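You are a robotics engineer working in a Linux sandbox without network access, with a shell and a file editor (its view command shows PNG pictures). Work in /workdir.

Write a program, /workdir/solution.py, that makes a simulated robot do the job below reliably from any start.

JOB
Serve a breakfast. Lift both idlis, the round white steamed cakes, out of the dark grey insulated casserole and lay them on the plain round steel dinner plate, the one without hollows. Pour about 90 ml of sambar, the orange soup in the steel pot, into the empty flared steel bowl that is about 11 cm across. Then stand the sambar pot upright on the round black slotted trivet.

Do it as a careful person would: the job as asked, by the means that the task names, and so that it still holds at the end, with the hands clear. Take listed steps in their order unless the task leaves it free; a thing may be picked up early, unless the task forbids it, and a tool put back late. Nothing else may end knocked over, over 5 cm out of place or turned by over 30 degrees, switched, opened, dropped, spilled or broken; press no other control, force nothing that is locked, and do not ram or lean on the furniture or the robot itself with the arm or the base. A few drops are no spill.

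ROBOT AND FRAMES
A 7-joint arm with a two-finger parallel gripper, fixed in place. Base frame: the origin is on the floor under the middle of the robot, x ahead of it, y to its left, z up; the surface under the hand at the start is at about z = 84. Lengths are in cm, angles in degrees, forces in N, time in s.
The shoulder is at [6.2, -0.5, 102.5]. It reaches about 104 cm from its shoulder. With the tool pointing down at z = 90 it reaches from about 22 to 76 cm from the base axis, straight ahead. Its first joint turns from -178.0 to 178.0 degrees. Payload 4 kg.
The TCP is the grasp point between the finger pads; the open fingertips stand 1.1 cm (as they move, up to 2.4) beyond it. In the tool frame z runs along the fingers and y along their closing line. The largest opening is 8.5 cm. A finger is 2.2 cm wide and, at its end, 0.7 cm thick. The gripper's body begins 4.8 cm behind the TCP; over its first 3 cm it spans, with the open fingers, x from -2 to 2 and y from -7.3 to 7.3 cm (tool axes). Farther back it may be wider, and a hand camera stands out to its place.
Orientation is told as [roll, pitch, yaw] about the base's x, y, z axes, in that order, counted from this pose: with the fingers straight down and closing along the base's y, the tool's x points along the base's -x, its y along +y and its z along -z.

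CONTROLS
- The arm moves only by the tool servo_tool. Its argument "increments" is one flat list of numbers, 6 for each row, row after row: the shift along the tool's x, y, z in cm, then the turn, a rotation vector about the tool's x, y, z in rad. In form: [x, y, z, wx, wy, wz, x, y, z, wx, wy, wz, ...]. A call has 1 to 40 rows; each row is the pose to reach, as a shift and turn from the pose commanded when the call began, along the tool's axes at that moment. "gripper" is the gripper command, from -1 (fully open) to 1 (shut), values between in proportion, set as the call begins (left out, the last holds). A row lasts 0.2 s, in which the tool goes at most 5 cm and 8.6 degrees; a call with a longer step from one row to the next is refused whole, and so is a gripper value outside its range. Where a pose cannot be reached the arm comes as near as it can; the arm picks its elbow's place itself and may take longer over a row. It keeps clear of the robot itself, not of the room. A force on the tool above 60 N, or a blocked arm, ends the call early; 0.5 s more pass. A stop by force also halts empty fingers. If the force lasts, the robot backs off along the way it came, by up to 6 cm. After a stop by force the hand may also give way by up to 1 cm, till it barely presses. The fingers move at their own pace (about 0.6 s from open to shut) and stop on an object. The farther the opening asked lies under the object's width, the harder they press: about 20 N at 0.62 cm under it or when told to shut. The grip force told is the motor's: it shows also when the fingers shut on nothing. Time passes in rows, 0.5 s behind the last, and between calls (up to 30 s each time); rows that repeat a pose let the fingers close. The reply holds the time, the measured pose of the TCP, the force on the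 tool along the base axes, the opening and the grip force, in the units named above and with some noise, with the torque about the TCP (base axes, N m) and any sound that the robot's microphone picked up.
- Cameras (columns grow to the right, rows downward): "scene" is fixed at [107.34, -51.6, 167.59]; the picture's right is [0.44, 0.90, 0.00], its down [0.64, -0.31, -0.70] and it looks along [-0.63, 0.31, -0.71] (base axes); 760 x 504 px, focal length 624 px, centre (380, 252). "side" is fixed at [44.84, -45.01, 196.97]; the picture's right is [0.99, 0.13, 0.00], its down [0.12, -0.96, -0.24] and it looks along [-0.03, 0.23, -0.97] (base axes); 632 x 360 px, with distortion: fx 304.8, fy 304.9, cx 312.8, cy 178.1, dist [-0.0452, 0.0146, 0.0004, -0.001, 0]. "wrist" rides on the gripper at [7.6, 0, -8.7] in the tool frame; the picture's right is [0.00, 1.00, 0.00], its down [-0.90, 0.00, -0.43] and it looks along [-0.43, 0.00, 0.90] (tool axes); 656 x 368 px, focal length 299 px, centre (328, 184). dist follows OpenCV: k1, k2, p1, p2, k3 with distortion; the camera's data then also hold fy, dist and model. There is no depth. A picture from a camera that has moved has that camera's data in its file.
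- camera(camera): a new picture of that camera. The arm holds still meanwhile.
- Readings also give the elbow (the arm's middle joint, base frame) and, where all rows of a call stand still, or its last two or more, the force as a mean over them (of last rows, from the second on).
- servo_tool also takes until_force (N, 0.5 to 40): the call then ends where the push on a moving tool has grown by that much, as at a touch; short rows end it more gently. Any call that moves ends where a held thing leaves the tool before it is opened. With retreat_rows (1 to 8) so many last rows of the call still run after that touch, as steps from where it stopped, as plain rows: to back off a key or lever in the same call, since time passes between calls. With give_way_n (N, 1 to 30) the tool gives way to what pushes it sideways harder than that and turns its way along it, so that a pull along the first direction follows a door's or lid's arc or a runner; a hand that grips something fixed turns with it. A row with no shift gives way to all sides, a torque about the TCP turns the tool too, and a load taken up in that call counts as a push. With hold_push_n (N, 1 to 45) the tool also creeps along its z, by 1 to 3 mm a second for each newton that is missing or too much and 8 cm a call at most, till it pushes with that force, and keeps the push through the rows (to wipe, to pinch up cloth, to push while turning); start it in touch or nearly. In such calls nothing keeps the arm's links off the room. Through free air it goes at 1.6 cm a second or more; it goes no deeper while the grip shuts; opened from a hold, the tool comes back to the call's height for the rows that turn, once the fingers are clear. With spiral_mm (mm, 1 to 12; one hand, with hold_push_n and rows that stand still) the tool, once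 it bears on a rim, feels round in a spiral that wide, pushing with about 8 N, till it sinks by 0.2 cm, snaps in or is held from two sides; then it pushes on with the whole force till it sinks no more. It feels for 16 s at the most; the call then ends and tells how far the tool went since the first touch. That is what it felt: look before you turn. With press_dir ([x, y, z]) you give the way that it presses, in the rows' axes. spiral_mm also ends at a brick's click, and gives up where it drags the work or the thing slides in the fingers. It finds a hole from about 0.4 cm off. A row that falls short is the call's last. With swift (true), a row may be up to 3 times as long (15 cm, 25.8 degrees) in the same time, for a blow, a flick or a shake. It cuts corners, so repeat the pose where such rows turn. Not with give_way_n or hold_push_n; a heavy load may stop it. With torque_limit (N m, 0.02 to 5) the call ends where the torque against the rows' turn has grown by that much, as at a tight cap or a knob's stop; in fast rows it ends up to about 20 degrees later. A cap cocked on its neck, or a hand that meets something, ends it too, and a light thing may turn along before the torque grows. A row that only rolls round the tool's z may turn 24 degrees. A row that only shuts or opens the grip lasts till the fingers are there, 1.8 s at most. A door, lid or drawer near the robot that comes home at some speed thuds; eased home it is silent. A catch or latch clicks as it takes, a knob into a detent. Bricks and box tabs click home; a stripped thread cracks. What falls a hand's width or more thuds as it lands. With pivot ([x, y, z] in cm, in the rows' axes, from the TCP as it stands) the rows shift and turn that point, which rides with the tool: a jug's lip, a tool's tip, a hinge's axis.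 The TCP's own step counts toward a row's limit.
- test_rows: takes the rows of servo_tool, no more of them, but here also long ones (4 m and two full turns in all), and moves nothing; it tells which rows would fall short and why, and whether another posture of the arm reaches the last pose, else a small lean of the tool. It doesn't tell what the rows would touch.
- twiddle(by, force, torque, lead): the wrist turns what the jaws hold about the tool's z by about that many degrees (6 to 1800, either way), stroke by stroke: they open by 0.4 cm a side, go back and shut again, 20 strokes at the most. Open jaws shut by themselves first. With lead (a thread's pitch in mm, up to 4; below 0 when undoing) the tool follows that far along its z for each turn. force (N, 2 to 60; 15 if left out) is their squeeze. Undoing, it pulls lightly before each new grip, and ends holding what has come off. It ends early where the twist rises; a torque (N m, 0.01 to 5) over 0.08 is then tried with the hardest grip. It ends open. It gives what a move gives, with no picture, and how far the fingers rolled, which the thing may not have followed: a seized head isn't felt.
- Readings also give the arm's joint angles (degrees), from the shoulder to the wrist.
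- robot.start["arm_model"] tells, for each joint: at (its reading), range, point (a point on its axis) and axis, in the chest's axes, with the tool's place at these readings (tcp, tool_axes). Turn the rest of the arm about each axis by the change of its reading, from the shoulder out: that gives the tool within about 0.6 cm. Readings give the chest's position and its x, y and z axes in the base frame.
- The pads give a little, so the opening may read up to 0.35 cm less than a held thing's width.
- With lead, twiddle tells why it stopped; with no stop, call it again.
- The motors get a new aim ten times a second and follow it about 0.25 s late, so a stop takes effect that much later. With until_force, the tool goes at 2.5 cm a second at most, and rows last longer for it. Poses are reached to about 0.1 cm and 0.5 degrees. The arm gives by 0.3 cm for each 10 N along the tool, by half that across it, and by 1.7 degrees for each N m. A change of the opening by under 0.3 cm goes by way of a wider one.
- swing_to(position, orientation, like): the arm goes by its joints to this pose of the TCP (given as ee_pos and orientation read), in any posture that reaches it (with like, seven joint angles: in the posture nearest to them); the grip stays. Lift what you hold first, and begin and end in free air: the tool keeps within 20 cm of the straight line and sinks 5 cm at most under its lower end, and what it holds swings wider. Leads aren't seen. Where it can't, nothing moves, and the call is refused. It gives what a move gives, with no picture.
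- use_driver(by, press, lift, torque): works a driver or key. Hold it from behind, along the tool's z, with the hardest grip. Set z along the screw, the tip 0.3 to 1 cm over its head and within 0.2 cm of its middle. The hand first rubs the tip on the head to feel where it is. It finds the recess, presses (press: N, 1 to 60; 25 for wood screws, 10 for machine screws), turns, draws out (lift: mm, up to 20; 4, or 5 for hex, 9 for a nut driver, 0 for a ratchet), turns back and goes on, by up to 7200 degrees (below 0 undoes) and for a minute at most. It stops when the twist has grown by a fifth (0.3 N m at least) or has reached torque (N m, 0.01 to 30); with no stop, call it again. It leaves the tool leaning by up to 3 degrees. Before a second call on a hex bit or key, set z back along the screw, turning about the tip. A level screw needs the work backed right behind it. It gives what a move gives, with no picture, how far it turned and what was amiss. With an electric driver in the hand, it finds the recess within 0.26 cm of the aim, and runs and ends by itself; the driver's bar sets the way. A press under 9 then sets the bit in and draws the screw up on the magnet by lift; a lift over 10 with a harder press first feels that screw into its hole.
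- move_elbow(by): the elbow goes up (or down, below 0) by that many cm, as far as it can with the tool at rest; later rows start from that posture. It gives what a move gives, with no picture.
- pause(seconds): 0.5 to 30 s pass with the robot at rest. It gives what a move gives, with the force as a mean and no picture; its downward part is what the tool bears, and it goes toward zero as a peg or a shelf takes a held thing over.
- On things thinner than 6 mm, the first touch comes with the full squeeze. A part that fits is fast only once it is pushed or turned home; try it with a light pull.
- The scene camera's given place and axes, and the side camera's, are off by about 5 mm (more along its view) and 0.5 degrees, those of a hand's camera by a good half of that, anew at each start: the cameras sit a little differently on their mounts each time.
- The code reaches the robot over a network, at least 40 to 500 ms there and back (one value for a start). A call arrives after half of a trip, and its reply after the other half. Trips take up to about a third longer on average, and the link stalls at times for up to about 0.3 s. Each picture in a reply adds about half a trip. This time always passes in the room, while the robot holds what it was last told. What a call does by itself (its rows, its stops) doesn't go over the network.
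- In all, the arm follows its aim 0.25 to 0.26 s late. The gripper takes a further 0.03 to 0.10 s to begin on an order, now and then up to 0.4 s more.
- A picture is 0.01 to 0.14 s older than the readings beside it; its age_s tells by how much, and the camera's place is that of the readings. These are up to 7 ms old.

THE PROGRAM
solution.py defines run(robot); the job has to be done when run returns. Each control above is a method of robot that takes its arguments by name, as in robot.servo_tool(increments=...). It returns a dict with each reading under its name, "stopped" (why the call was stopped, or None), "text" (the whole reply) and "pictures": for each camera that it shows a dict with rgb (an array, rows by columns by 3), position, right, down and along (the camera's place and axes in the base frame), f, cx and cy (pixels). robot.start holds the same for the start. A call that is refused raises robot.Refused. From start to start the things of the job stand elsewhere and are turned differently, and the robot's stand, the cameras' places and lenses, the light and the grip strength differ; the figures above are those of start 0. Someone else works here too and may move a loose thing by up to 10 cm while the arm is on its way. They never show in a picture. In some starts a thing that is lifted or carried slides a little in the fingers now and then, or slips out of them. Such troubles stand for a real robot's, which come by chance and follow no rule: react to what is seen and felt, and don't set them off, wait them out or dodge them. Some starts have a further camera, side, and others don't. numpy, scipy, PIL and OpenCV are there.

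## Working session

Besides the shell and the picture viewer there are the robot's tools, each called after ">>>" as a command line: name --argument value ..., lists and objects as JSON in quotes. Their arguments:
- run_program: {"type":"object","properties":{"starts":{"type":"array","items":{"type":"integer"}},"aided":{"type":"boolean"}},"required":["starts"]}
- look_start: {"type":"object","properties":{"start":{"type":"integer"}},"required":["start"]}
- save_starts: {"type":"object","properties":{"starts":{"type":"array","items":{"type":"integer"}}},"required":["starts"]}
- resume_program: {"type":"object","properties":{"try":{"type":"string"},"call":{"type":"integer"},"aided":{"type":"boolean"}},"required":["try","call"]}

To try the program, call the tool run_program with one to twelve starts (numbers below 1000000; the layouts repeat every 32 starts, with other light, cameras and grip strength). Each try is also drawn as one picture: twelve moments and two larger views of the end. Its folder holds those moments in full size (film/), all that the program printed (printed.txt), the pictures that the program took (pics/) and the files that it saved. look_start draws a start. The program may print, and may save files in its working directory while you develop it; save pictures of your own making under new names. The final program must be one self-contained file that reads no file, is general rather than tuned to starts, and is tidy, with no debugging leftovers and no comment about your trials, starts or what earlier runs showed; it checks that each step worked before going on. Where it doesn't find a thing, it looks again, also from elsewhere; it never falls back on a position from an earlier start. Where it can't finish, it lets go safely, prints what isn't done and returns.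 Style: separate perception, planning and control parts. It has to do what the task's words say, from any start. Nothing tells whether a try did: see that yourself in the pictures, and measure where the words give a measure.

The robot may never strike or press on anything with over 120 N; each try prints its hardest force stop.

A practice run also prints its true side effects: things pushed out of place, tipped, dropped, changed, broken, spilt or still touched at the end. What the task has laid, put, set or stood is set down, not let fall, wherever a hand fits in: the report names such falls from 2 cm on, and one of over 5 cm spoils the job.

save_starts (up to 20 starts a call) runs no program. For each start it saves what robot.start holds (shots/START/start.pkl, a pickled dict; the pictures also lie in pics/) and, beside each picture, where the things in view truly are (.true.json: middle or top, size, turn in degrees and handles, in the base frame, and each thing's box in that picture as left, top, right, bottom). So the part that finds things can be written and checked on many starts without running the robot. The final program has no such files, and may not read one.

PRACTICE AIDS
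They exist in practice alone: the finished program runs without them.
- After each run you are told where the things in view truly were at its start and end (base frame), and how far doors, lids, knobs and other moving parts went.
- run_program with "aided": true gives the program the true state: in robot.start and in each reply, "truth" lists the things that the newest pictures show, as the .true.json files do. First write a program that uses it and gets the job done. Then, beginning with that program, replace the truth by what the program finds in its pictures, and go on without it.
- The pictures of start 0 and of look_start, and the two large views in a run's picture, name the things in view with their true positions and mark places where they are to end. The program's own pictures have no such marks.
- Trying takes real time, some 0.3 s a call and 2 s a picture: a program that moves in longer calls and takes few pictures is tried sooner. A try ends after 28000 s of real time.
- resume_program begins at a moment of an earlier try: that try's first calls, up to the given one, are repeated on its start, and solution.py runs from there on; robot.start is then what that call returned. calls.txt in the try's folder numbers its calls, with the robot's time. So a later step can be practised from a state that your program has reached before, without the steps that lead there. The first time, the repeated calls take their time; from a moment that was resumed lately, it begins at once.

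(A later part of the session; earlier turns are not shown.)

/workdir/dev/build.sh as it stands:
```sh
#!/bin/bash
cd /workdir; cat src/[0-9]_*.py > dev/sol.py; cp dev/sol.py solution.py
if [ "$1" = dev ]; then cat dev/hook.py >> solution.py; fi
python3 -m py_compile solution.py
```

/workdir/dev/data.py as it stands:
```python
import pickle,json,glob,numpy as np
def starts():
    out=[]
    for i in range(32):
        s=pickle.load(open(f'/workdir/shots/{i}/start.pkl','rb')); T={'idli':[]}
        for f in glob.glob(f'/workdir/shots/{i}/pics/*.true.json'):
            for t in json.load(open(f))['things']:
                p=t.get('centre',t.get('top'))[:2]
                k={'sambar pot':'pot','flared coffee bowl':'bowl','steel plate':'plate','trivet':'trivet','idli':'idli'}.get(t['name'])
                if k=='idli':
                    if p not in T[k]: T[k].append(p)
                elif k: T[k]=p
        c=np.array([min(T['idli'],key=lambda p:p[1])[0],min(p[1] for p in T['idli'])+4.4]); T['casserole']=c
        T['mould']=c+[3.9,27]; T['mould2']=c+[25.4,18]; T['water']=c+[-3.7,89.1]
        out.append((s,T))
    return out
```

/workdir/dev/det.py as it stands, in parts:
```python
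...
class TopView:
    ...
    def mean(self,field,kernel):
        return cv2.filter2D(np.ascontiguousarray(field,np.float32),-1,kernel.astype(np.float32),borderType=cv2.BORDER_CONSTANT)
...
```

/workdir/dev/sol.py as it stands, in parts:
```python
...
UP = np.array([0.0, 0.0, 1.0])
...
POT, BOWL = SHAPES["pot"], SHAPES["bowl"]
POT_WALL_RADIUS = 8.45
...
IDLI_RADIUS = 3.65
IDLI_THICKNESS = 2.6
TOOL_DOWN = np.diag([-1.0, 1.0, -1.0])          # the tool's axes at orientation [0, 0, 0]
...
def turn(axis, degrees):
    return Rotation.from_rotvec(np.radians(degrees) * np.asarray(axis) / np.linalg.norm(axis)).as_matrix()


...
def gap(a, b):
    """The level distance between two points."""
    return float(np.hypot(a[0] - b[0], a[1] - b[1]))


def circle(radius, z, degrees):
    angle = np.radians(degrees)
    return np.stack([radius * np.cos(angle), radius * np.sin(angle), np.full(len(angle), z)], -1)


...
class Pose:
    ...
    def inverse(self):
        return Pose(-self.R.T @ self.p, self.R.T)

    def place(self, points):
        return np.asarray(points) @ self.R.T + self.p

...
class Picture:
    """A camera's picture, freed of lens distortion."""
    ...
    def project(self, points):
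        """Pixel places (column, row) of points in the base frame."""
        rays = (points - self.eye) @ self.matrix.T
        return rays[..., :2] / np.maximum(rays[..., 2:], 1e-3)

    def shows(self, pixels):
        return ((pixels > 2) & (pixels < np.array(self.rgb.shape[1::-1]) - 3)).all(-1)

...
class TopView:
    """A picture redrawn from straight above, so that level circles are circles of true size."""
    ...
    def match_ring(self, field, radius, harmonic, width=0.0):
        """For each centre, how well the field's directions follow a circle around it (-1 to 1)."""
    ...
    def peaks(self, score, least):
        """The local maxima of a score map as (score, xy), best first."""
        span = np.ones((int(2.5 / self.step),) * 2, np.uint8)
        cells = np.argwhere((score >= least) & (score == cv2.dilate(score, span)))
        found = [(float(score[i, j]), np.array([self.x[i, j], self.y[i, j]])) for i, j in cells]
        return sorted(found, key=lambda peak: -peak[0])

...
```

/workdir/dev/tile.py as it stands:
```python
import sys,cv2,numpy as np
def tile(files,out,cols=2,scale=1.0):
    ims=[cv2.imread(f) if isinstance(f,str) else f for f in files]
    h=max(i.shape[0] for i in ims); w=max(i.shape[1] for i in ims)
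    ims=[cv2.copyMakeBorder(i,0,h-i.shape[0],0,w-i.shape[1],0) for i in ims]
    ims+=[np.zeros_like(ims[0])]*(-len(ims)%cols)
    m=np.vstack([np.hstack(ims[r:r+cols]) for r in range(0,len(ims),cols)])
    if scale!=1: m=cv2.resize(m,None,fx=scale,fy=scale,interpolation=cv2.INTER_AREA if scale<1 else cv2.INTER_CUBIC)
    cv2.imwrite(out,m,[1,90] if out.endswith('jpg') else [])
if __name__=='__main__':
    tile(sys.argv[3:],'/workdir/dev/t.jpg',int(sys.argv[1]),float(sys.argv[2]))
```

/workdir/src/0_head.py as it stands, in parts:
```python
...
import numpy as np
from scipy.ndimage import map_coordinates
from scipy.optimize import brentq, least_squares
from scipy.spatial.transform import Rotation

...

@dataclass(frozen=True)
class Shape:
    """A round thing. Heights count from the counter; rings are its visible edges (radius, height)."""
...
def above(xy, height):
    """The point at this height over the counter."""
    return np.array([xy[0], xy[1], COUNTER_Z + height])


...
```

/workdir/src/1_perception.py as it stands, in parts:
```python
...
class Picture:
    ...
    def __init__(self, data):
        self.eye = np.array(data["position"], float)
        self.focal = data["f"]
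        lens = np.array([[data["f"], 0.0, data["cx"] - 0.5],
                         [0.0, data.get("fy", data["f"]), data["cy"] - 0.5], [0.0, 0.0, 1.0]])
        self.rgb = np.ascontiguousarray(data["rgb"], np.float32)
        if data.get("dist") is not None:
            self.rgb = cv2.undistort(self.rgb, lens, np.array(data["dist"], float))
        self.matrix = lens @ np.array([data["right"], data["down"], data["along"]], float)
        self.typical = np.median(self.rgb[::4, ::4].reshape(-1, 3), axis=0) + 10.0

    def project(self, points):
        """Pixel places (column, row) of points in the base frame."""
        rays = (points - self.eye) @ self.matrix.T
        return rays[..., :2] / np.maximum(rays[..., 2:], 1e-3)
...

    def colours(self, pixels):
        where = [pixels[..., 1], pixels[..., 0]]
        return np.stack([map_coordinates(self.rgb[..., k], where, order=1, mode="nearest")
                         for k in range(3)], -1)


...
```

View /workdir/dev/t.jpg

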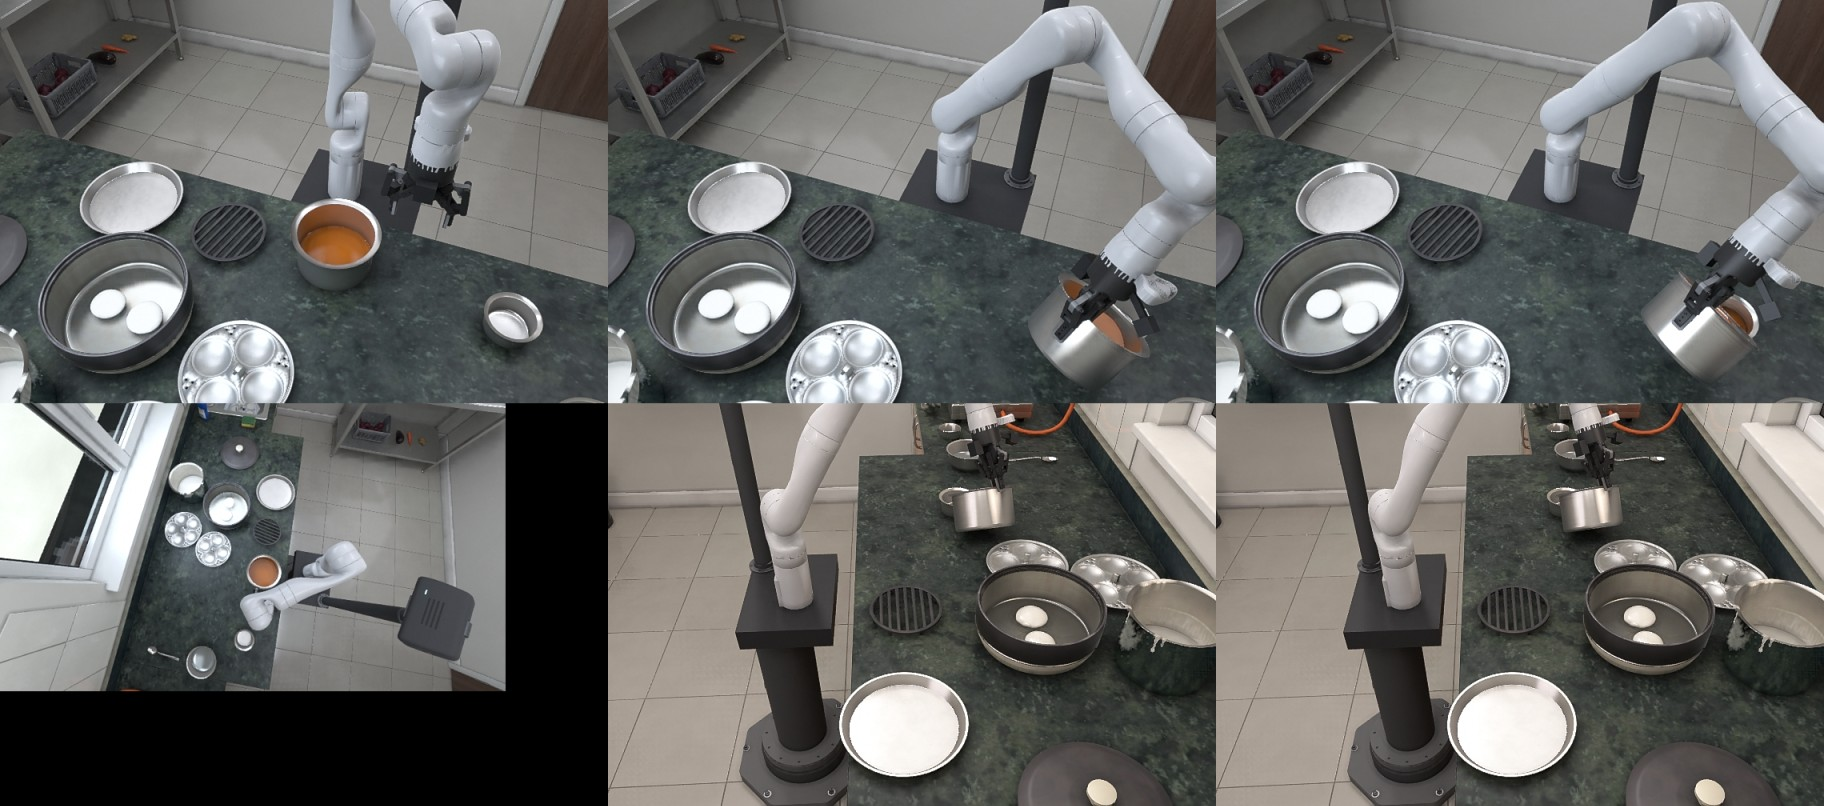

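```bash
cd /workdir; cat runs/011_start54/solution.py | head -50; cat runs/011_start54/printed.txt | cut -c1-220 | head -40; cat runs/009_start22/printed.txt | cut -c1-200 | head -30; python3 - <<'E'
import pickle,json,numpy as np
s=pickle.load(open('shots/0/start.pkl','rb')); print([k for k in s]); print(s['arm_model'])
for i in (0,5,13,22): 
    s=pickle.load(open(f'shots/{i}/start.pkl','rb')); print({k:(v if k!='rgb' else v.shape) for k,v in s['pictures']['wrist'].items()})
E
```

```text
import sys,os
sys.path.insert(0,'/workdir/dev')
from base import *
Z=np.array([0,0,1.])
def run(robot):
    a=Arm(robot)
    pot=np.array(things(robot.start,'sambar')[0]['centre'])
    a.move([a.p[0],a.p[1],120])
    swing(a,[pot[0],pot[1]-9,115],down(180+azim(pot)))
    az=azim(pot); d=rot(Z,az)@[0,1,0]; ax=np.cross(Z,d)
    last=None
    def log(tag,force=False):
        nonlocal last
        t=things(a.rep,'sambar')[0]; rel=a.R.T@(np.array(t['centre'])-a.p); r=a.rep
        if force or last is None or np.linalg.norm(rel-last)>.25:
            print(tag,r['time_s'],'z',r['ee_pos'][2],rel.round(1),t['tilt'],'w',r['gripper_width'],r['finger_force'],r['ft_force'][2],r['wrist_torque'][0],r['stopped']); last=rel
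        return rel[2]>5.6
    for n in range(4):
        pot=np.array(things(a.rep,'sambar')[0]['centre'])
        R=rot(ax,-12)@down(180+az)
        g=np.array([pot[0],pot[1],94.6])-8.9*d+3.8*R[:,2]
        a.move(g-R[:,2]*8,R,gripper=0.0); a.move(g,step=1,until_force=8)
        a.grip(1,6); a.cam('wrist','shut')
        log('shut',True)
        for dv in [Z*1.5]*4+[d*5,d*5,d*5,-d*5,-d*5,-d*5]*3:
            a.move(a.p+dv,step=1.5 if dv[2]==0 else .5)
            if log('mv' if dv[2]==0 else 'lift'): break
        log('end',True); a.cam('wrist','end')
        a.move([g[0],g[1],a.p[2]],step=1.5); a.move(g-Z*.3,step=.5,until_force=8); a.grip(0,5); a.move(a.p-R[:,2]*9); a.cam('wrist','rel')
    a.save()
swing [-15.   1.  -3.  86.   0.  93.  16.] 0.001302742924113853 [5.9, 0.6, 18.6, 86.8, -0.4, 92.6, 17.0]
shut 16.0 z 90.92 [ 0.3 -7.8  2.9] 0 w 0.97 21.2 0.0 -0.66 None
end 49.0 z 97.02 [ 0.3 -7.7  3. ] 2 w 0.97 21.3 -9.6 -0.76 None
STOP stopped in row 13: the force on the tool changed by as much as was asked; the commanded pose now lies on the row's line, as far along as the tool got
shut 65.1 z 90.94 [-0.1 -7.7  2.9] 0 w 0.97 21.6 -0.3 -0.76 None
mv 73.5 z 97.06 [ 0.  -7.6  3.4] 2 w 0.97 21.4 -8.3 -0.75 None
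mv 91.1 z 96.96 [ 0.  -7.6  3.8] 1 w 1.04 21.3 -8.1 -0.64 None
end 98.6 z 96.92 [-0.  -7.5  3.8] 1 w 1.04 21.4 -9.1 -0.8 None
STOP stopped in row 13: the force on the tool changed by as much as was asked; the commanded pose now lies on the row's line, as far along as the tool got
shut 114.3 z 90.92 [ 0.  -7.7  2.9] 1 w 0.97 21.0 2.7 -0.65 None
mv 131.0 z 97.0 [ 0.  -7.5  3.8] 1 w 1.04 20.5 -10.6 -0.72 None
end 148.3 z 96.94 [ 0.  -7.5  3.7] 1 w 0.99 21.2 -9.8 -0.77 None
STOP stopped in row 13: the force on the tool changed by as much as was asked; the commanded pose now lies on the row's line, as far along as the tool got
shut 163.3 z 90.9 [ 0.1 -7.7  2.9] 1 w 0.96 21.3 0.4 -0.65 None
mv 180.9 z 96.96 [ 0.2 -7.6  3.4] 2 w 0.96 21.1 -9.2 -0.72 None
mv 187.0 z 96.9 [ 0.2 -7.5  4.1] 1 w 1.04 20.7 -8.9 -0.76 None
end 197.1 z 96.89 [ 0.1 -7.4  4.2] 1 w 1.04 21.2 -8.9 -0.75 None
STOP stopped in row 12: the force on the tool changed by as much as was asked; the commanded pose now lies on the row's line, as far along as the tool got
swing [-15.   1.  -3.  86.   0.  93.  16.] 0.0012843215533161006 [-31.3, 1.8, -19.8, 85.7, 0.6, 92.8, 15.7]
empty [-0.03, 0.04, 0.05]
shut 25.2 [38.05, -5.7, 91.36] [-10.9, 0.0, -175.3] F [0.7, -0.4, -0.2] T [-0.54, 0.0, 0.0] w 0.96 25.1 None [0.03, 0.23, -0.04]
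('      pot', [37.7, 2.5, 89.5], -100.0, 0, {})
full [-0.09, -0.02, -9.12] ('      pot', [37.7, 2.3, 92.7], -100.0, 1, {})
42 [-0.48, -1.4, 2.45] ('      pot', [59.6, 14.3, 92.9], -79.0, 35, {})
45 [704. 692. 680.] [0.3, 0.12, 0.05] ('      pot', [59.5, 14.4, 92.9], -79.0, 35, {})
after [2.3, -4.65, 3.76] ('      pot', [59.1, 15.2, 90.9], -74.0, 14, {})
STOP stopped in row 4: the force on the tool changed by as much as was asked; the commanded pose now lies on the row's line, as far along as the tool got
down 113.6 [31.79, -25.76, 94.79] [-10.5, 0.7, 148.1] F [1.9, 1.1, 0.3] T [-0.2, 0.04, -0.04] w 1.24 25.3 stopped in row 4: the force on the tool changed by as much as was asked; the commanded pose no
('      pot', [36.2, -18.7, 91.2], -137.0, 0, {})
['stopped', 'text', 'time_s', 'ee_pos', 'orientation', 'ft_force', 'wrist_torque', 'gripper_width', 'finger_force', 'joint angles', 'elbow', 'chest position', 'chest axes', 'pictures', 'arm_model']
{'at': [19.53, 1.93, -10.76, 80.23, 0.36, 97.89, 149.76], 'range': [[-175.0, 175.0], [-126.0, 126.0], [-175.0, 175.0], [2.0, 145.0], [-175.0, 175.0], [-117.0, 117.0], [-175.0, 175.0]], 'point': [[6.0, 0.0, -12.84], [6.18, -0.51, 0.0], [7.06, -0.87, 21.03], [7.4, -0.08, 42.06], [24.92, 10.86, 44.92], [33.98, 16.16, 46.37], [33.97, 16.17, 29.62]], 'axis': [[0.0, 0.0, 1.0], [-0.3343, 0.9425, 0.0], [-0.0317, -0.0112, -0.9994], [-0.5042, 0.8636, 0.0063], [-0.8559, -0.4987, -0.1371], [-0.5035, 0.864, 0.0], [0.0002, 0.0, 1.0]], 'slides': [False, False, False, False, False, False, False], 'tcp': [33.97, 16.17, 15.42], 'tool_axes': [[-1.0, 0.0001, 0.0002], [0.0001, 1.0, 0.0], [-0.0002, 0.0, -1.0]]}
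{'position': array([ 26.34,  16.24, 126.61]), 'right': array([ 1.e-04,  1.e+00, -0.e+00]), 'down': array([ 9.026e-01, -1.000e-04,  4.307e-01]), 'along': array([ 4.307e-01, -2.000e-04, -9.026e-01]), 'f': 299.1, 'cx': 328.0, 'cy': 184.0, 'age_s': 0.038, 'rgb': (368, 656, 3)}
{'position': array([ 36.78,   3.57, 121.54]), 'right': array([1.2e-03, 1.0e+00, 2.0e-04]), 'down': array([ 0.902 , -0.0012,  0.4316]), 'along': array([ 4.316e-01, -3.000e-04, -9.020e-01]), 'f': 299.1, 'cx': 328.0, 'cy': 184.0, 'age_s': 0.027, 'rgb': (368, 656, 3)}
{'position': array([ 17.58, -28.04, 121.18]), 'right': array([ 2.e-04,  1.e+00, -4.e-04]), 'down': array([ 9.024e-01, -1.000e-04,  4.310e-01]), 'along': array([ 4.310e-01, -4.000e-04, -9.024e-01]), 'f': 299.1, 'cx': 328.0, 'cy': 184.0, 'age_s': 0.037, 'rgb': (368, 656, 3)}
{'position': array([ 17.06, -28.27, 122.27]), 'right': array([-9.e-04,  1.e+00,  5.e-04]), 'down': array([9.024e-01, 5.000e-04, 4.310e-01]), 'along': array([ 4.310e-01,  8.000e-04, -9.024e-01]), 'f': 299.1, 'cx': 328.0, 'cy': 184.0, 'age_s': 0.098, 'rgb': (368, 656, 3)}
```

```bash
cd /workdir; cat > dev/b1.py <<'E'
import sys; sys.path.insert(0,'/workdir/dev')
from sol import *; import pickle,time
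from tile import tile
PINCH=np.array([-POT_WALL_RADIUS,0,8.0])
def slipped(changes):
    """changes: rows of (slide, shift, swing, sag, twist) -> p,R in the pot frame"""
    R=Rotation.from_rotvec(np.radians(changes[:,2:])).as_matrix()
    p=PINCH-R@PINCH+np.outer(changes[:,0],-UP)+np.outer(changes[:,1],[1,0,0])
    return p,R
def held_pot(picture,expected):
    logs=cv2.GaussianBlur(np.log(picture.rgb+10),(0,0),1.0)
    fields=(np.ascontiguousarray(logs.mean(-1)),np.ascontiguousarray(logs[...,0]-logs[...,2]))
    angles=np.concatenate([np.arange(-80,90,8.),np.arange(90,170,2.),np.arange(170,280,8.)])
    angles=np.arange(0,360,3.)
    def score(changes,reach):
        p,R=slipped(changes); total=0
        for ring,field,signed in zip(POT.rings,fields,(False,True)):
            pts=expected.place(circle(*ring,angles)@R.transpose(0,2,1)+p[:,None])
            px=picture.project(pts).astype(np.float32)
            along=np.roll(px,-1,1)-np.roll(px,1,1); ln=np.linalg.norm(along,axis=-1,keepdims=True)+1e-6
            normal=along[...,::-1]*np.float32([1,-1])/ln
            a,b=(cv2.remap(field,px+s*reach*normal,None,cv2.INTER_LINEAR,borderMode=cv2.BORDER_REPLICATE) for s in (1,-1))
            step=np.tanh((a-b)/0.3) if signed else np.tanh(np.abs(a-b)/0.15)*0.6
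            total=total+((step-0.2)*picture.shows(px)*np.minimum(ln[...,0]/2,20)).sum(1)
        return total
    rng=np.random.default_rng(0)
    def prior(c):
        sag=np.interp(c[:,0],[0,1,2,3.5],[0,2,12,30])
        return (c[:,1]/0.3)**2+(c[:,2]/6)**2+((c[:,3]-sag)/(2+sag/2))**2+(c[:,4]/6)**2
    tr=rng.standard_normal((4000,5))*[0,.25,5,1,5]; tr[:,0]=rng.uniform(-.5,4,4000); sag=np.interp(tr[:,0],[0,1,2,3.5],[0,2,12,30]); tr[:,3]=sag+tr[:,3]*(2+sag/2)
    for reach in (12,9,7,5,4,3,2.5,2,2,2):
        s=score(tr,reach); best=tr[np.argsort(-(s-3*prior(tr)))[:25]]
        tr=np.vstack([best,rng.multivariate_normal(best[:8].mean(0),2*np.cov(best.T),600)])
    p,R=slipped(best[:1])
    return best[0],s.max(),expected@Pose(p[0],R[0])
def grip(depth,lean):
    R=turn([0,1,0],-lean)@turn(UP,90)@TOOL_DOWN
    return Pose(np.array([-8.9,0,10.6])+depth*R[:,2],R)
ims=[]
for r,idx,g in [('014_start1',[0,1,2,3,10,12,13],(4.1,11)),('009_start22',[0,1,2,3,8,9],(3.3,12)),('011_start54',[0,1,3,4,6,7,9,10],(3.8,12)),('011_start22',[0,1,3,4,6,7,9,10],(3.8,12))]:
    L=pickle.load(open(f'runs/{r}/log.pkl','rb'))
    for i in idx:
        t,c,rep,m=L[i]; pic=Picture(rep['pictures'][c])
        tool=Pose(np.array(m['ee_pos']),Rotation.from_euler('xyz',m['orientation'],degrees=True).as_matrix()@TOOL_DOWN)
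        t0=time.time(); ch,s,pose=held_pot(pic,tool@grip(*g).inverse())
        T=[x for x in rep['truth'] if 'sambar' in x['name']][0]
        print(r[:3],i,t,ch.round(2),round(s),'err',(pose.place([0,0,5.45])-T['centre']).round(1),round(pose.tilt,1),T['tilt'],round(time.time()-t0,2))
        im=rep['pictures'][c]['rgb'][:,:,::-1].copy()
        for ring in POT.rings:
            for u in pic.project(pose.place(circle(*ring,np.arange(0,360,3.)))):
                if abs(u).max()<2000: cv2.circle(im,tuple(np.round(u).astype(int).tolist()),2,(0,255,0),-1)
        ims.append(im)
tile(ims[:24],'dev/t.jpg',4,.65)
E
python3 dev/b1.py
```

```text
014 0 shut [ 0.03 -0.22  1.28  0.37 -1.12] 359 err [-0.2 -0.3 -0.4] 2.0 0 1.49
014 1 up [ 0.21 -0.1   1.38 -0.3  -0.42] 374 err [-0.3 -0.1 -0.4] 1.0 1 0.83
014 2 over [ 0.3  -0.17 -0.27  1.49 -0.8 ] 352 err [ 0.1 -0.2 -0.9] 2.7 0 0.77
014 3 42 [ 0.43 -0.04 -1.27 -0.17 -2.4 ] 321 err [ 0.4 -0.2 -0.5] 43.1 42 0.9
014 10 end [ 0.43 -0.07 -1.31  0.29 -2.2 ] 275 err [ 0.6 -0.3 -0.3] 54.4 53 0.78
014 12 after [ 0.34 -0.06  0.25  0.5  -1.17] 365 err [ 0.  -0.2 -0.6] 1.9 0 0.71
014 13 trivet [  2.05  -0.2  -15.15  15.27  -3.9 ] 240 err [ 0.4 -1.7 -4.2] 22.6 0 0.93
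009 0 shut [ 0.88  0.26  0.15 -1.07  1.42] 331 err [-0.6  0.2 -1. ] 0.2 0 0.89
009 1 up [ 0.92 -0.03 -1.59  2.8   1.39] 290 err [-0.4 -0.2 -1.5] 3.6 1 0.8
009 2 over [5.15 0.52 8.33 8.5  6.85] 676 err [-0.5 -0.1 -0.9] 12.2 13 0.67
009 3 42 [ 4.68  1.28 10.02 -8.04  5.35] 393 err [-0.2 -0.6 -0.6] 36.8 35 0.66
009 8 after [ 5.05  0.42  4.76 10.88  4.62] 647 err [-0.5 -0.1 -0.8] 13.6 14 0.59
009 9 trivet [ 5.    0.72 -0.15  2.55  1.36] 617 err [-0.4  0.3 -0.8] 3.6 4 0.8
011 0 shut [ 0.47 -0.15 -0.85 -0.59 -3.79] 333 err [ 0.3 -0.2 -0.6] 1.3 0 0.91
011 1 end [  1.96  -0.39 -13.66  16.88  -4.32] 202 err [ 1.4 -1.5 -4.3] 21.9 2 0.71
011 3 shut [ 0.33 -0.17  1.2  -0.65 -0.48] 356 err [ 0.1 -0.2 -0.4] 1.4 0 0.72
011 4 end [ 0.95 -0.17 -0.09  0.22 -1.47] 338 err [ 0.1 -0.2 -0.3] 0.4 1 0.78
011 6 shut [ 0.3  -0.23  1.41 -0.52 -0.4 ] 357 err [-0.  -0.2 -0.4] 1.7 1 0.75
011 7 end [ 0.81 -0.17  0.92  0.73 -0.64] 342 err [ 0.1 -0.2 -0.3] 1.1 1 0.74
011 9 shut [ 0.15 -0.22  3.1  -0.6  -0.65] 359 err [-0.1 -0.2 -0.2] 3.2 1 0.82
011 10 end [ 1.7  -0.13 -3.43  3.01 -3.61] 259 err [ 0.6 -0.3 -1.1] 4.6 1 0.72
011 0 shut [ 0.86 -0.03 -1.39  1.95  2.34] 273 err [-0.6 -0.2 -1.4] 3.6 1 0.85
011 1 end [ 0.95  0.01 -0.55  3.12  3.06] 269 err [-0.7 -0.2 -1.6] 3.1 2 0.96
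011 3 shut [ 0.59 -0.15 -0.68  2.37  5.81] 334 err [-0.7 -0.4 -1.2] 3.6 1 0.75
011 4 end [ 0.63 -0.18  0.81  4.27  7.39] 212 err [-1.2 -0.6 -1.5] 4.4 3 0.75
011 6 shut [0.81 0.   0.6  0.26 4.97] 349 err [-0.7 -0.2 -1. ] 1.3 1 0.99
011 7 end [ 0.92  0.05 -0.62  1.    4.37] 360 err [-0.5 -0.2 -1.1] 0.9 2 0.77
011 9 shut [ 0.66  0.    0.02 -0.13  3.12] 355 err [-0.6 -0.1 -0.8] 1.0 1 0.73
011 10 end [ 0.78 -0.12 -1.04  3.78  3.8 ] 286 err [-0.6 -0.3 -1.6] 3.7 2 0.68
```

View /workdir/dev/t.jpg

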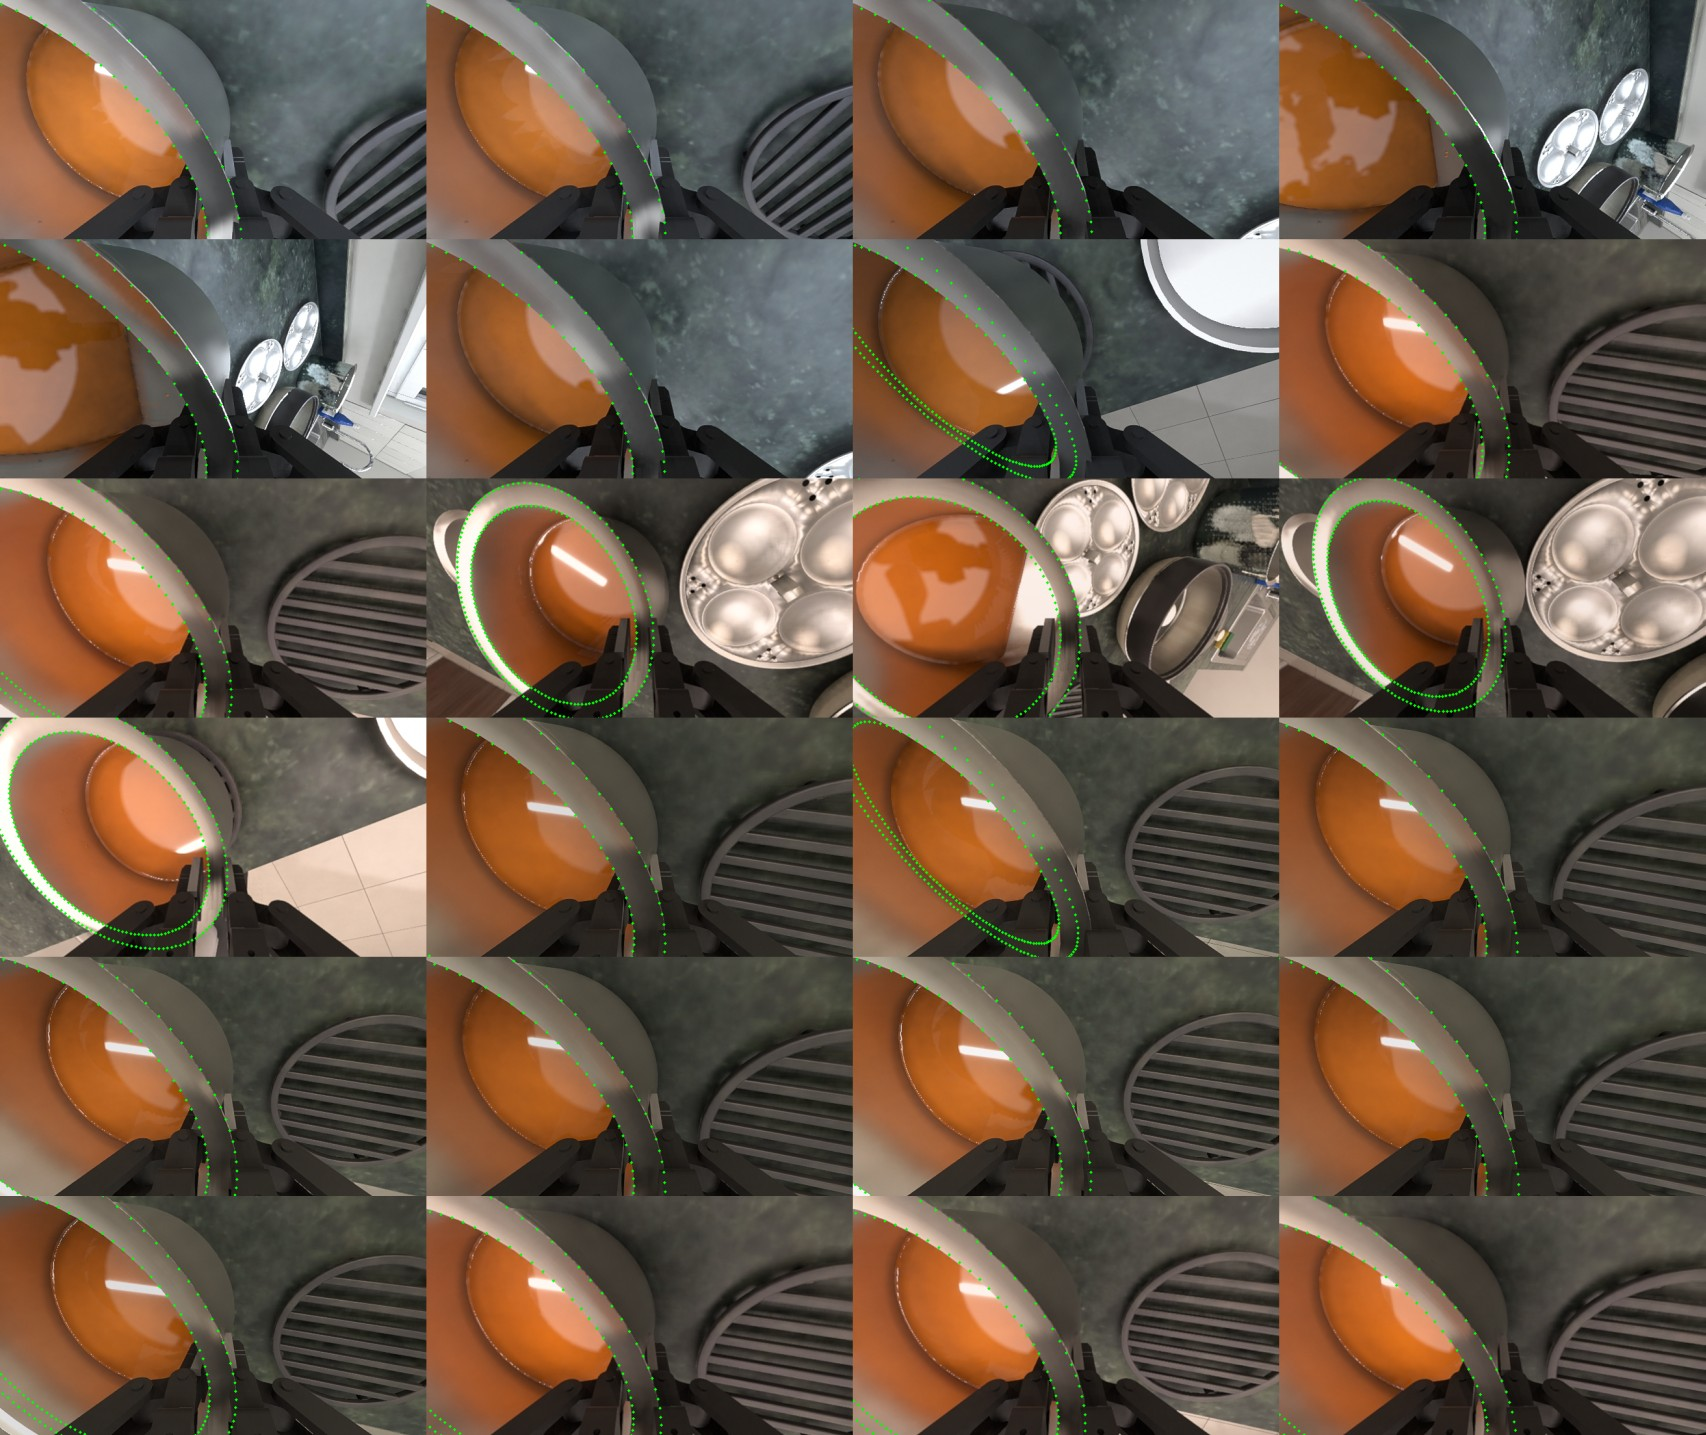

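```bash
cd /workdir; cat > dev/b2.py <<'E'
import sys; sys.path.insert(0,'/workdir/dev')
from sol import *; import pickle,time
from tile import tile
def find_idlis(picture, centre, within, floor):
    reach=within+IDLI_RADIUS+1
    view = TopView(picture, centre - reach, centre + reach)
    layer = view.layer(floor + IDLI_THICKNESS / 2)
    outline = view.match_ring(layer.edge, IDLI_RADIUS, 2, 0.15)
    bright=-view.match_ring(layer.slope/(np.abs(layer.slope)+.02), IDLI_RADIUS, 1, 0.15)
    out=[]
    for s,xy in view.peaks((outline+bright)/2,0.15):
        if gap(xy,centre)<within and all(gap(xy,o[1])>5.5 for o in out):
            i=np.unravel_index(np.argmin((view.x-xy[0])**2+(view.y-xy[1])**2),view.x.shape)
            out.append((s,xy,outline[i],bright[i]))
    return out
for r,idx in [('004_start0',[4]),('007_start22',[0,1,3,5,6,8]),('008_start22',[0,3,6,9,12])]:
    L=pickle.load(open(f'runs/{r}/log.pkl','rb'))
    for i in idx:
        t,c,rep,m=L[i]; pic=Picture(rep['pictures'][c])
        T=[np.array(x['centre'][:2]) for x in rep['truth'] if x['name']=='idli']
        t0=time.time();f=find_idlis(pic,np.mean(T,0),9.5,1.15)
        print(r[:3],i,m['ee_pos'][2],[(round(s,2),round(float(o),2),round(float(b),2),min((xy-t for t in T),key=np.linalg.norm).round(2).tolist()) for s,xy,o,b in f[:3]],round(time.time()-t0,2))
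from data import starts
for i,(s,T) in enumerate(starts()):
    f=find_idlis(Picture(s['pictures']['scene']),T['casserole'],9.5,1.15)
    print(i,[(round(s,2),round(min(gap(xy,t) for t in T['idli']),1)) for s,xy,o,b in f[:3]],end='; ')
E
python3 dev/b2.py
```

```text
004 4 109.38 [(0.62, 0.66, 0.59, [0.04, -0.14]), (0.31, 0.35, 0.27, [-0.16, -0.23]), (0.28, 0.22, 0.33, [-7.83, -1.11])] 0.1
007 0 103.0 [(0.7, 0.74, 0.66, [-0.17, 0.12]), (0.29, 0.32, 0.26, [-0.29, -0.02]), (0.27, 0.28, 0.25, [-5.89, 4.06])] 0.14
007 1 90.61 [(0.65, 0.69, 0.61, [-0.09, 0.12]), (0.24, 0.26, 0.22, [-0.29, 0.06]), (0.2, 0.22, 0.19, [7.43, -1.56])] 0.14
007 3 102.21 [(0.67, 0.71, 0.64, [-0.15, 0.11]), (0.29, 0.33, 0.26, [-0.31, -0.01]), (0.26, 0.27, 0.25, [-5.91, 3.67])] 0.13
007 5 102.82 [(0.64, 0.68, 0.6, [-0.45, -0.01]), (0.41, 0.48, 0.34, [0.06, 0.14]), (0.22, 0.22, 0.22, [-4.59, -2.87])] 0.11
007 6 90.46 [(0.55, 0.55, 0.54, [-0.39, -0.13]), (0.51, 0.55, 0.46, [-0.71, -0.17]), (0.21, 0.21, 0.21, [7.21, -0.77])] 0.13
007 8 98.95 [(0.45, 0.53, 0.38, [-0.48, -0.06]), (0.33, 0.38, 0.29, [0.18, 0.32]), (0.22, 0.14, 0.3, [6.26, 3.04])] 0.15
008 0 103.01 [(0.71, 0.77, 0.66, [-0.14, 0.08]), (0.31, 0.35, 0.27, [-0.26, 0.0]), (0.23, 0.24, 0.22, [-5.95, 4.25])] 0.16
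008 3 91.47 [(0.61, 0.64, 0.57, [-0.22, 0.12]), (0.25, 0.27, 0.22, [-0.32, -0.02]), (0.19, 0.22, 0.17, [7.38, -1.64])] 0.15
008 6 91.46 [(0.49, 0.54, 0.44, [-0.19, 0.04]), (0.25, 0.27, 0.23, [-0.35, 0.06]), (0.19, 0.22, 0.16, [7.25, -1.56])] 0.16
008 9 91.4 [(0.46, 0.5, 0.42, [-0.13, 0.04]), (0.24, 0.26, 0.22, [-0.33, 0.06]), (0.2, 0.23, 0.18, [7.07, -1.64])] 0.18
008 12 91.35 [(0.41, 0.43, 0.38, [-0.11, 0.12]), (0.24, 0.26, 0.22, [-0.35, 0.06]), (0.19, 0.15, 0.22, [6.77, -0.36])] 0.18
0 [(0.83, 0.7), (0.64, 0.6), (0.32, 7.1)]; 1 [(0.66, 1.1), (0.57, 1.2), (0.36, 6.8)]; 2 [(0.88, 1.3), (0.69, 1.2), (0.23, 6.5)]; 3 [(0.77, 0.2), (0.44, 0.5), (0.27, 7.2)]; 4 [(0.84, 0.4), (0.71, 0.5), (0.25, 7.5)]; 5 [(0.91, 1.0), (0.79, 1.1), (0.23, 7.2)]; 6 [(0.94, 1.3), (0.83, 1.2), (0.35, 8.8)]; 7 [(0.91, 0.2), (0.77, 0.3), (0.32, 7.7)]; 8 [(0.79, 1.1), (0.7, 1.1), (0.32, 7.8)]; 9 [(0.88, 0.6), (0.69, 0.7), (0.3, 9.0)]; 10 [(0.65, 0.5), (0.53, 0.9), (0.3, 7.2)]; 11 [(0.91, 0.6), (0.76, 0.7), (0.29, 7.8)]; 12 [(0.75, 1.0), (0.66, 1.0), (0.29, 7.2)]; 13 [(0.93, 0.8), (0.54, 2.5), (0.3, 7.3)]; 14 [(0.91, 0.6), (0.53, 0.7), (0.25, 7.9)]; 15 [(0.91, 1.0), (0.56, 0.9), (0.19, 8.2)]; 16 [(0.94, 1.3), (0.58, 1.5), (0.4, 6.7)]; 17 [(0.89, 1.8), (0.7, 1.7), (0.45, 5.6)]; 18 [(0.9, 0.6), (0.77, 0.6), (0.24, 7.7)]; 19 [(0.8, 0.5), (0.73, 0.6), (0.39, 7.6)]; 20 [(0.85, 0.2), (0.76, 0.5), (0.19, 7.3)]; 21 [(0.88, 0.7), (0.73, 0.8), (0.15, 8.5)]; 22 [(0.89, 0.1), (0.5, 0.1), (0.27, 7.4)]; 23 [(0.9, 0.4), (0.77, 0.3), (0.27, 7.7)]; 24 [(0.85, 0.6), (0.53, 0.5), (0.29, 7.2)]; 25 [(0.7, 1.3), (0.49, 1.4), (0.32, 5.9)]; 26 [(0.64, 0.3), (0.61, 0.3), (0.31, 5.5)]; 27 [(0.9, 0.6), (0.89, 0.4), (0.45, 6.7)]; 28 [(0.92, 1.1), (0.5, 1.2), (0.25, 5.4)]; 29 [(0.89, 0.7), (0.81, 0.8), (0.31, 8.0)]; 30 [(0.89, 0.8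), (0.67, 0.7), (0.25, 8.1)]; 31 [(0.81, 0.2), (0.65, 0.3), (0.28, 6.9)]; 
```

```bash
cd /workdir; python3 - <<'E'
import re
s=open('src/1_perception.py').read()
old=s[s.index("    def colours(self, pixels):"):s.index("@dataclass(frozen=True)\nclass Layer")]
new='''    def contrast(self, field, curves, reach):
        """Along closed curves (curve, point, xyz): the field's value `reach` pixels inside less that
        outside, and the length in pixels that each point stands for (0 out of the picture)."""
        pixels = self.project(curves).astype(np.float32)
        along = (np.roll(pixels, -1, 1) - np.roll(pixels, 1, 1)) / 2
        length = np.linalg.norm(along, axis=-1) + 1e-6
        inward = along[..., ::-1] * np.float32([reach, -reach]) / length[..., None]
        inner, outer = (cv2.remap(field, side, None, cv2.INTER_LINEAR, borderMode=cv2.BORDER_REPLICATE)
                        for side in (pixels + inward, pixels - inward))
        return inner - outer, length * self.shows(pixels)


'''
s=s.replace(old,new)
s=s.replace('''        self.typical = np.median(self.rgb[::4, ::4].reshape(-1, 3), axis=0) + 10.0
''','''        self.typical = np.median(self.rgb[::4, ::4].reshape(-1, 3), axis=0) + 10.0
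        logs = cv2.GaussianBlur(np.log(self.rgb + 10.0), (0, 0), 0.8)
        self.brightness = logs.mean(-1)
        self.redness = logs[..., 0] - logs[..., 2]
''')
s+='''

def climb(score, trials, reaches):
    """The best (score, parameters): each round draws new trials around the best of the last."""
    random = np.random.default_rng(0)
    for reach in reaches:
        values = score(trials, reach)
        best = trials[np.argsort(-values)[:20]]
        trials = np.vstack([best, random.multivariate_normal(best[:6].mean(0), 2 * np.cov(best.T), 300)])
    return float(values.max()), best[0]


def fit_idli(picture, xy, height):
    """The (score, xy) of the oval outline that fits best near xy."""
    unit = circle(1.0, 0.0, np.arange(0, 360, 5))
    cos, sin = unit[:, 0], unit[:, 1]
    pixel = np.linalg.norm(above(xy, height) - picture.eye) / picture.focal

    def score(trials, reach):
        radii = IDLI_RADIUS + trials[:, 2:] @ np.array([np.ones(len(unit)), cos ** 2 - sin ** 2, 2 * cos * sin])
        curves = radii[..., None] * unit + above(xy, height) + np.pad(trials[:, :2], ((0, 0), (0, 1)))[:, None]
        step, length = picture.contrast(picture.brightness, curves, max(reach / pixel, 1.2))
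        edge = np.tanh(step / 0.1) * (length > 0)
        return (0.35 * edge + 0.65 * np.abs(edge)).mean(1) - 0.3 * (trials[:, 2:] ** 2).sum(1)

    trials = np.random.default_rng(0).normal(0.0, [0.4, 0.4, 0.2, 0.15, 0.15], (600, 5))
    value, best = climb(score, trials, (0.25, 0.18, 0.12, 0.1, 0.1, 0.1))
    return value, xy + best[:2]


def find_idlis(picture, centre, within, floor, least=0.5):
    """The places of the idlis that lie within a disc on a floor at this height, the clearest first."""
    reach, height = within + IDLI_RADIUS + 1.0, floor + IDLI_THICKNESS / 2
    view = TopView(picture, centre - reach, centre + reach)
    layer = view.layer(height)
    outline = view.match_ring(layer.edge, IDLI_RADIUS, 2, 0.2)
    brighter = -view.match_ring(layer.slope / (np.abs(layer.slope) + 0.02), IDLI_RADIUS, 1, 0.2)
    rough = [xy for _, xy in view.peaks(outline + brighter, 0.3) if gap(xy, centre) < within]
    idlis = []
    for value, xy in sorted((fit_idli(picture, xy, height) for xy in rough[:6]), key=lambda fit: -fit[0]):
        if value > least and all(gap(xy, other) > 1.5 * IDLI_RADIUS for other,_ in idlis):
            idlis.append((xy,value))
    return idlis
'''
open('src/1_perception.py','w').write(s)
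s=open('src/0_head.py').read()
s=s.replace("from scipy.ndimage import map_coordinates\nfrom scipy.optimize import brentq, least_squares\n","")
open('src/0_head.py','w').write(s)
E
dev/build.sh; cat > dev/b2.py <<'E'
import sys; sys.path.insert(0,'/workdir/dev')
from sol import *; import pickle,time
for r,idx in [('004_start0',[4]),('007_start22',[0,1,3,5,6,8]),('008_start22',[0,3,6,9,12])]:
    L=pickle.load(open(f'runs/{r}/log.pkl','rb'))
    for i in idx:
        t,c,rep,m=L[i]; pic=Picture(rep['pictures'][c])
        T=[np.array(x['centre'][:2]) for x in rep['truth'] if x['name']=='idli']
        t0=time.time();f=find_idlis(pic,np.mean(T,0),9.5,1.15,0.1)
        print(r[:3],i,m['ee_pos'][2],[(round(s,2),min((xy-t for t in T),key=np.linalg.norm).round(2).tolist()) for xy,s in f[:3]],round(time.time()-t0,2))
from data import starts
for i,(s,T) in enumerate(starts()):
    f=find_idlis(Picture(s['pictures']['scene']),T['casserole'],9.5,1.15,0.1)
    print(i,[(round(s,2),round(min(gap(xy,t) for t in T['idli']),1)) for xy,s in f[:3]],end='; ')
E
python3 dev/b2.py
```

```text
004 4 109.38 [(0.92, [-0.01, -0.33]), (0.48, [-0.3, 0.17]), (0.47, [6.78, 1.06])] 0.46
007 0 103.0 [(0.96, [-0.16, 0.04]), (0.59, [0.02, 0.38]), (0.41, [-5.92, 4.08])] 0.4
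007 1 90.61 [(0.96, [-0.13, 0.1]), (0.46, [0.11, 0.36]), (0.41, [-4.9, 3.9])] 0.35
007 3 102.21 [(0.95, [-0.12, 0.04]), (0.59, [0.02, 0.25]), (0.41, [-5.94, 3.93])] 0.36
007 5 102.82 [(0.92, [-0.4, -0.07]), (0.87, [-0.37, -0.11]), (0.52, [-5.67, -3.91])] 0.28
007 6 90.46 [(0.88, [-0.36, -0.22]), (0.76, [-0.84, -0.25]), (0.53, [4.54, -3.75])] 0.42
007 8 98.95 [(0.84, [-0.29, 0.0]), (0.77, [-0.08, -0.14]), (0.49, [-7.4, -0.24])] 0.42
008 0 103.01 [(0.96, [-0.16, 0.05]), (0.63, [0.03, 0.21]), (0.39, [-5.99, 4.05])] 0.44
008 3 91.47 [(0.93, [-0.2, 0.01]), (0.49, [0.08, 0.34]), (0.45, [-5.05, 3.74])] 0.31
008 6 91.46 [(0.88, [-0.33, 0.05]), (0.48, [0.03, 0.44]), (0.43, [-5.12, 3.7])] 0.28
008 9 91.4 [(0.86, [-0.32, 0.07]), (0.46, [0.09, 0.31]), (0.41, [-4.66, 3.81])] 0.35
008 12 91.35 [(0.79, [-0.2, 0.11]), (0.46, [0.05, 0.34]), (0.4, [-4.73, 3.1])] 0.34
0 [(0.98, 0.8), (0.98, 0.5), (0.56, 7.0)]; 1 [(0.98, 1.1), (0.82, 1.1), (0.54, 7.1)]; 2 [(1.0, 1.2), (0.99, 1.2), (0.43, 6.1)]; 3 [(0.96, 0.2), (0.88, 0.1), (0.47, 7.4)]; 4 [(1.0, 0.5), (1.0, 0.4), (0.4, 7.2)]; 5 [(1.0, 1.1), (1.0, 1.1), (0.38, 6.9)]; 6 [(1.0, 1.3), (1.0, 1.1), (0.55, 7.9)]; 7 [(1.0, 0.2), (0.99, 0.4), (0.48, 7.7)]; 8 [(0.99, 0.9), (0.98, 1.0), (0.49, 6.6)]; 9 [(1.0, 0.6), (0.99, 0.8), (0.5, 5.9)]; 10 [(0.87, 0.4), (0.86, 0.4), (0.5, 7.1)]; 11 [(1.0, 0.6), (0.99, 0.8), (0.45, 8.0)]; 12 [(0.96, 1.0), (0.94, 1.1), (0.59, 6.3)]; 13 [(1.0, 0.6), (0.97, 0.4), (0.71, 7.7)]; 14 [(1.0, 0.6), (0.91, 0.6), (0.51, 7.9)]; 15 [(1.0, 0.9), (0.89, 1.4), (0.57, 7.2)]; 16 [(1.0, 1.3), (0.95, 2.1), (0.64, 6.6)]; 17 [(1.0, 1.9), (0.88, 1.8), (0.65, 7.2)]; 18 [(1.0, 0.6), (0.99, 0.5), (0.36, 7.2)]; 19 [(1.0, 0.7), (0.99, 0.7), (0.64, 7.4)]; 20 [(1.0, 0.2), (0.99, 0.4), (0.3, 6.6)]; 21 [(1.0, 0.7), (1.0, 0.9)]; 22 [(1.0, 0.0), (0.83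, 0.9), (0.56, 7.1)]; 23 [(1.0, 0.5), (1.0, 0.2), (0.41, 7.5)]; 24 [(1.0, 0.7), (0.93, 0.4), (0.57, 7.0)]; 25 [(0.9, 1.4), (0.85, 1.6), (0.51, 5.8)]; 26 [(0.95, 0.4), (0.81, 0.3), (0.51, 7.6)]; 27 [(1.0, 0.4), (1.0, 0.7), (0.65, 6.4)]; 28 [(1.0, 1.0), (0.87, 1.1), (0.61, 6.9)]; 29 [(1.0, 0.9), (1.0, 0.8), (0.54, 7.4)]; 30 [(1.0, 0.8), (0.99, 0.6), (0.41, 8.2)]; 31 [(0.98, 0.3), (0.97, 0.1), (0.48, 6.6)]; 
```

```bash
cd /workdir; python3 - <<'E'
import json,glob,numpy as np,collections,sys
sys.path.insert(0,'dev')
from data import starts
S=starts(); names=collections.defaultdict(list)
for i in range(32):
    for f in glob.glob(f'shots/{i}/pics/*.true.json'):
        for t in json.load(open(f))['things']:
            p=np.array(t.get('centre',t.get('top'))); names[t['name']].append((i,p,t.get('size')))
for n,v in names.items():
    P=np.array([p for _,p,_ in v]); print(n,len(v),P.min(0),P.max(0),v[0][2])
E
ls runs/014_start1/film | head -20; python3 dev/tile.py 3 1.0 shots/24/pics/*side.png shots/28/pics/*side.png shots/5/pics/*side.png shots/6/pics/*side.png shots/23/pics/*side.png shots/10/pics/*side.png
```

```text
idli 192 [ 60.7 -38.5  86.5] [ 70.9 -19.6  86.5] None
steel plate 126 [ 28.5 -62.5  84.1] [ 43.  -37.1  85.1] [14.5, 14.5]
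sambar pot 96 [27.6  0.2 89.4] [51.2 21.2 89.4] [19.4, 19.4, 10.9]
flared coffee bowl 96 [23.2 19.7 86.7] [64.1 50.7 86.7] [11.2, 11.2, 5.5]
trivet 180 [ 25.5 -30.   84.9] [44.1 -4.9 85.8] [12.2, 12.2]
small idli plate 27 [64.6 -7.1 86.2] [74.6  2.9 86.2] [22.1, 22.1, 4.4]
insulated casserole 27 [ 60.7 -34.1  89.5] [ 70.7 -24.1  89.5] [28.7, 28.7, 11.0]
00_0s.png
01_18s.png
02_52s.png
03_67s.png
04_70s.png
05_86s.png
06_102s.png
07_118s.png
08_128s.png
09_144s.png
10_183s.png
11_203s.png
```

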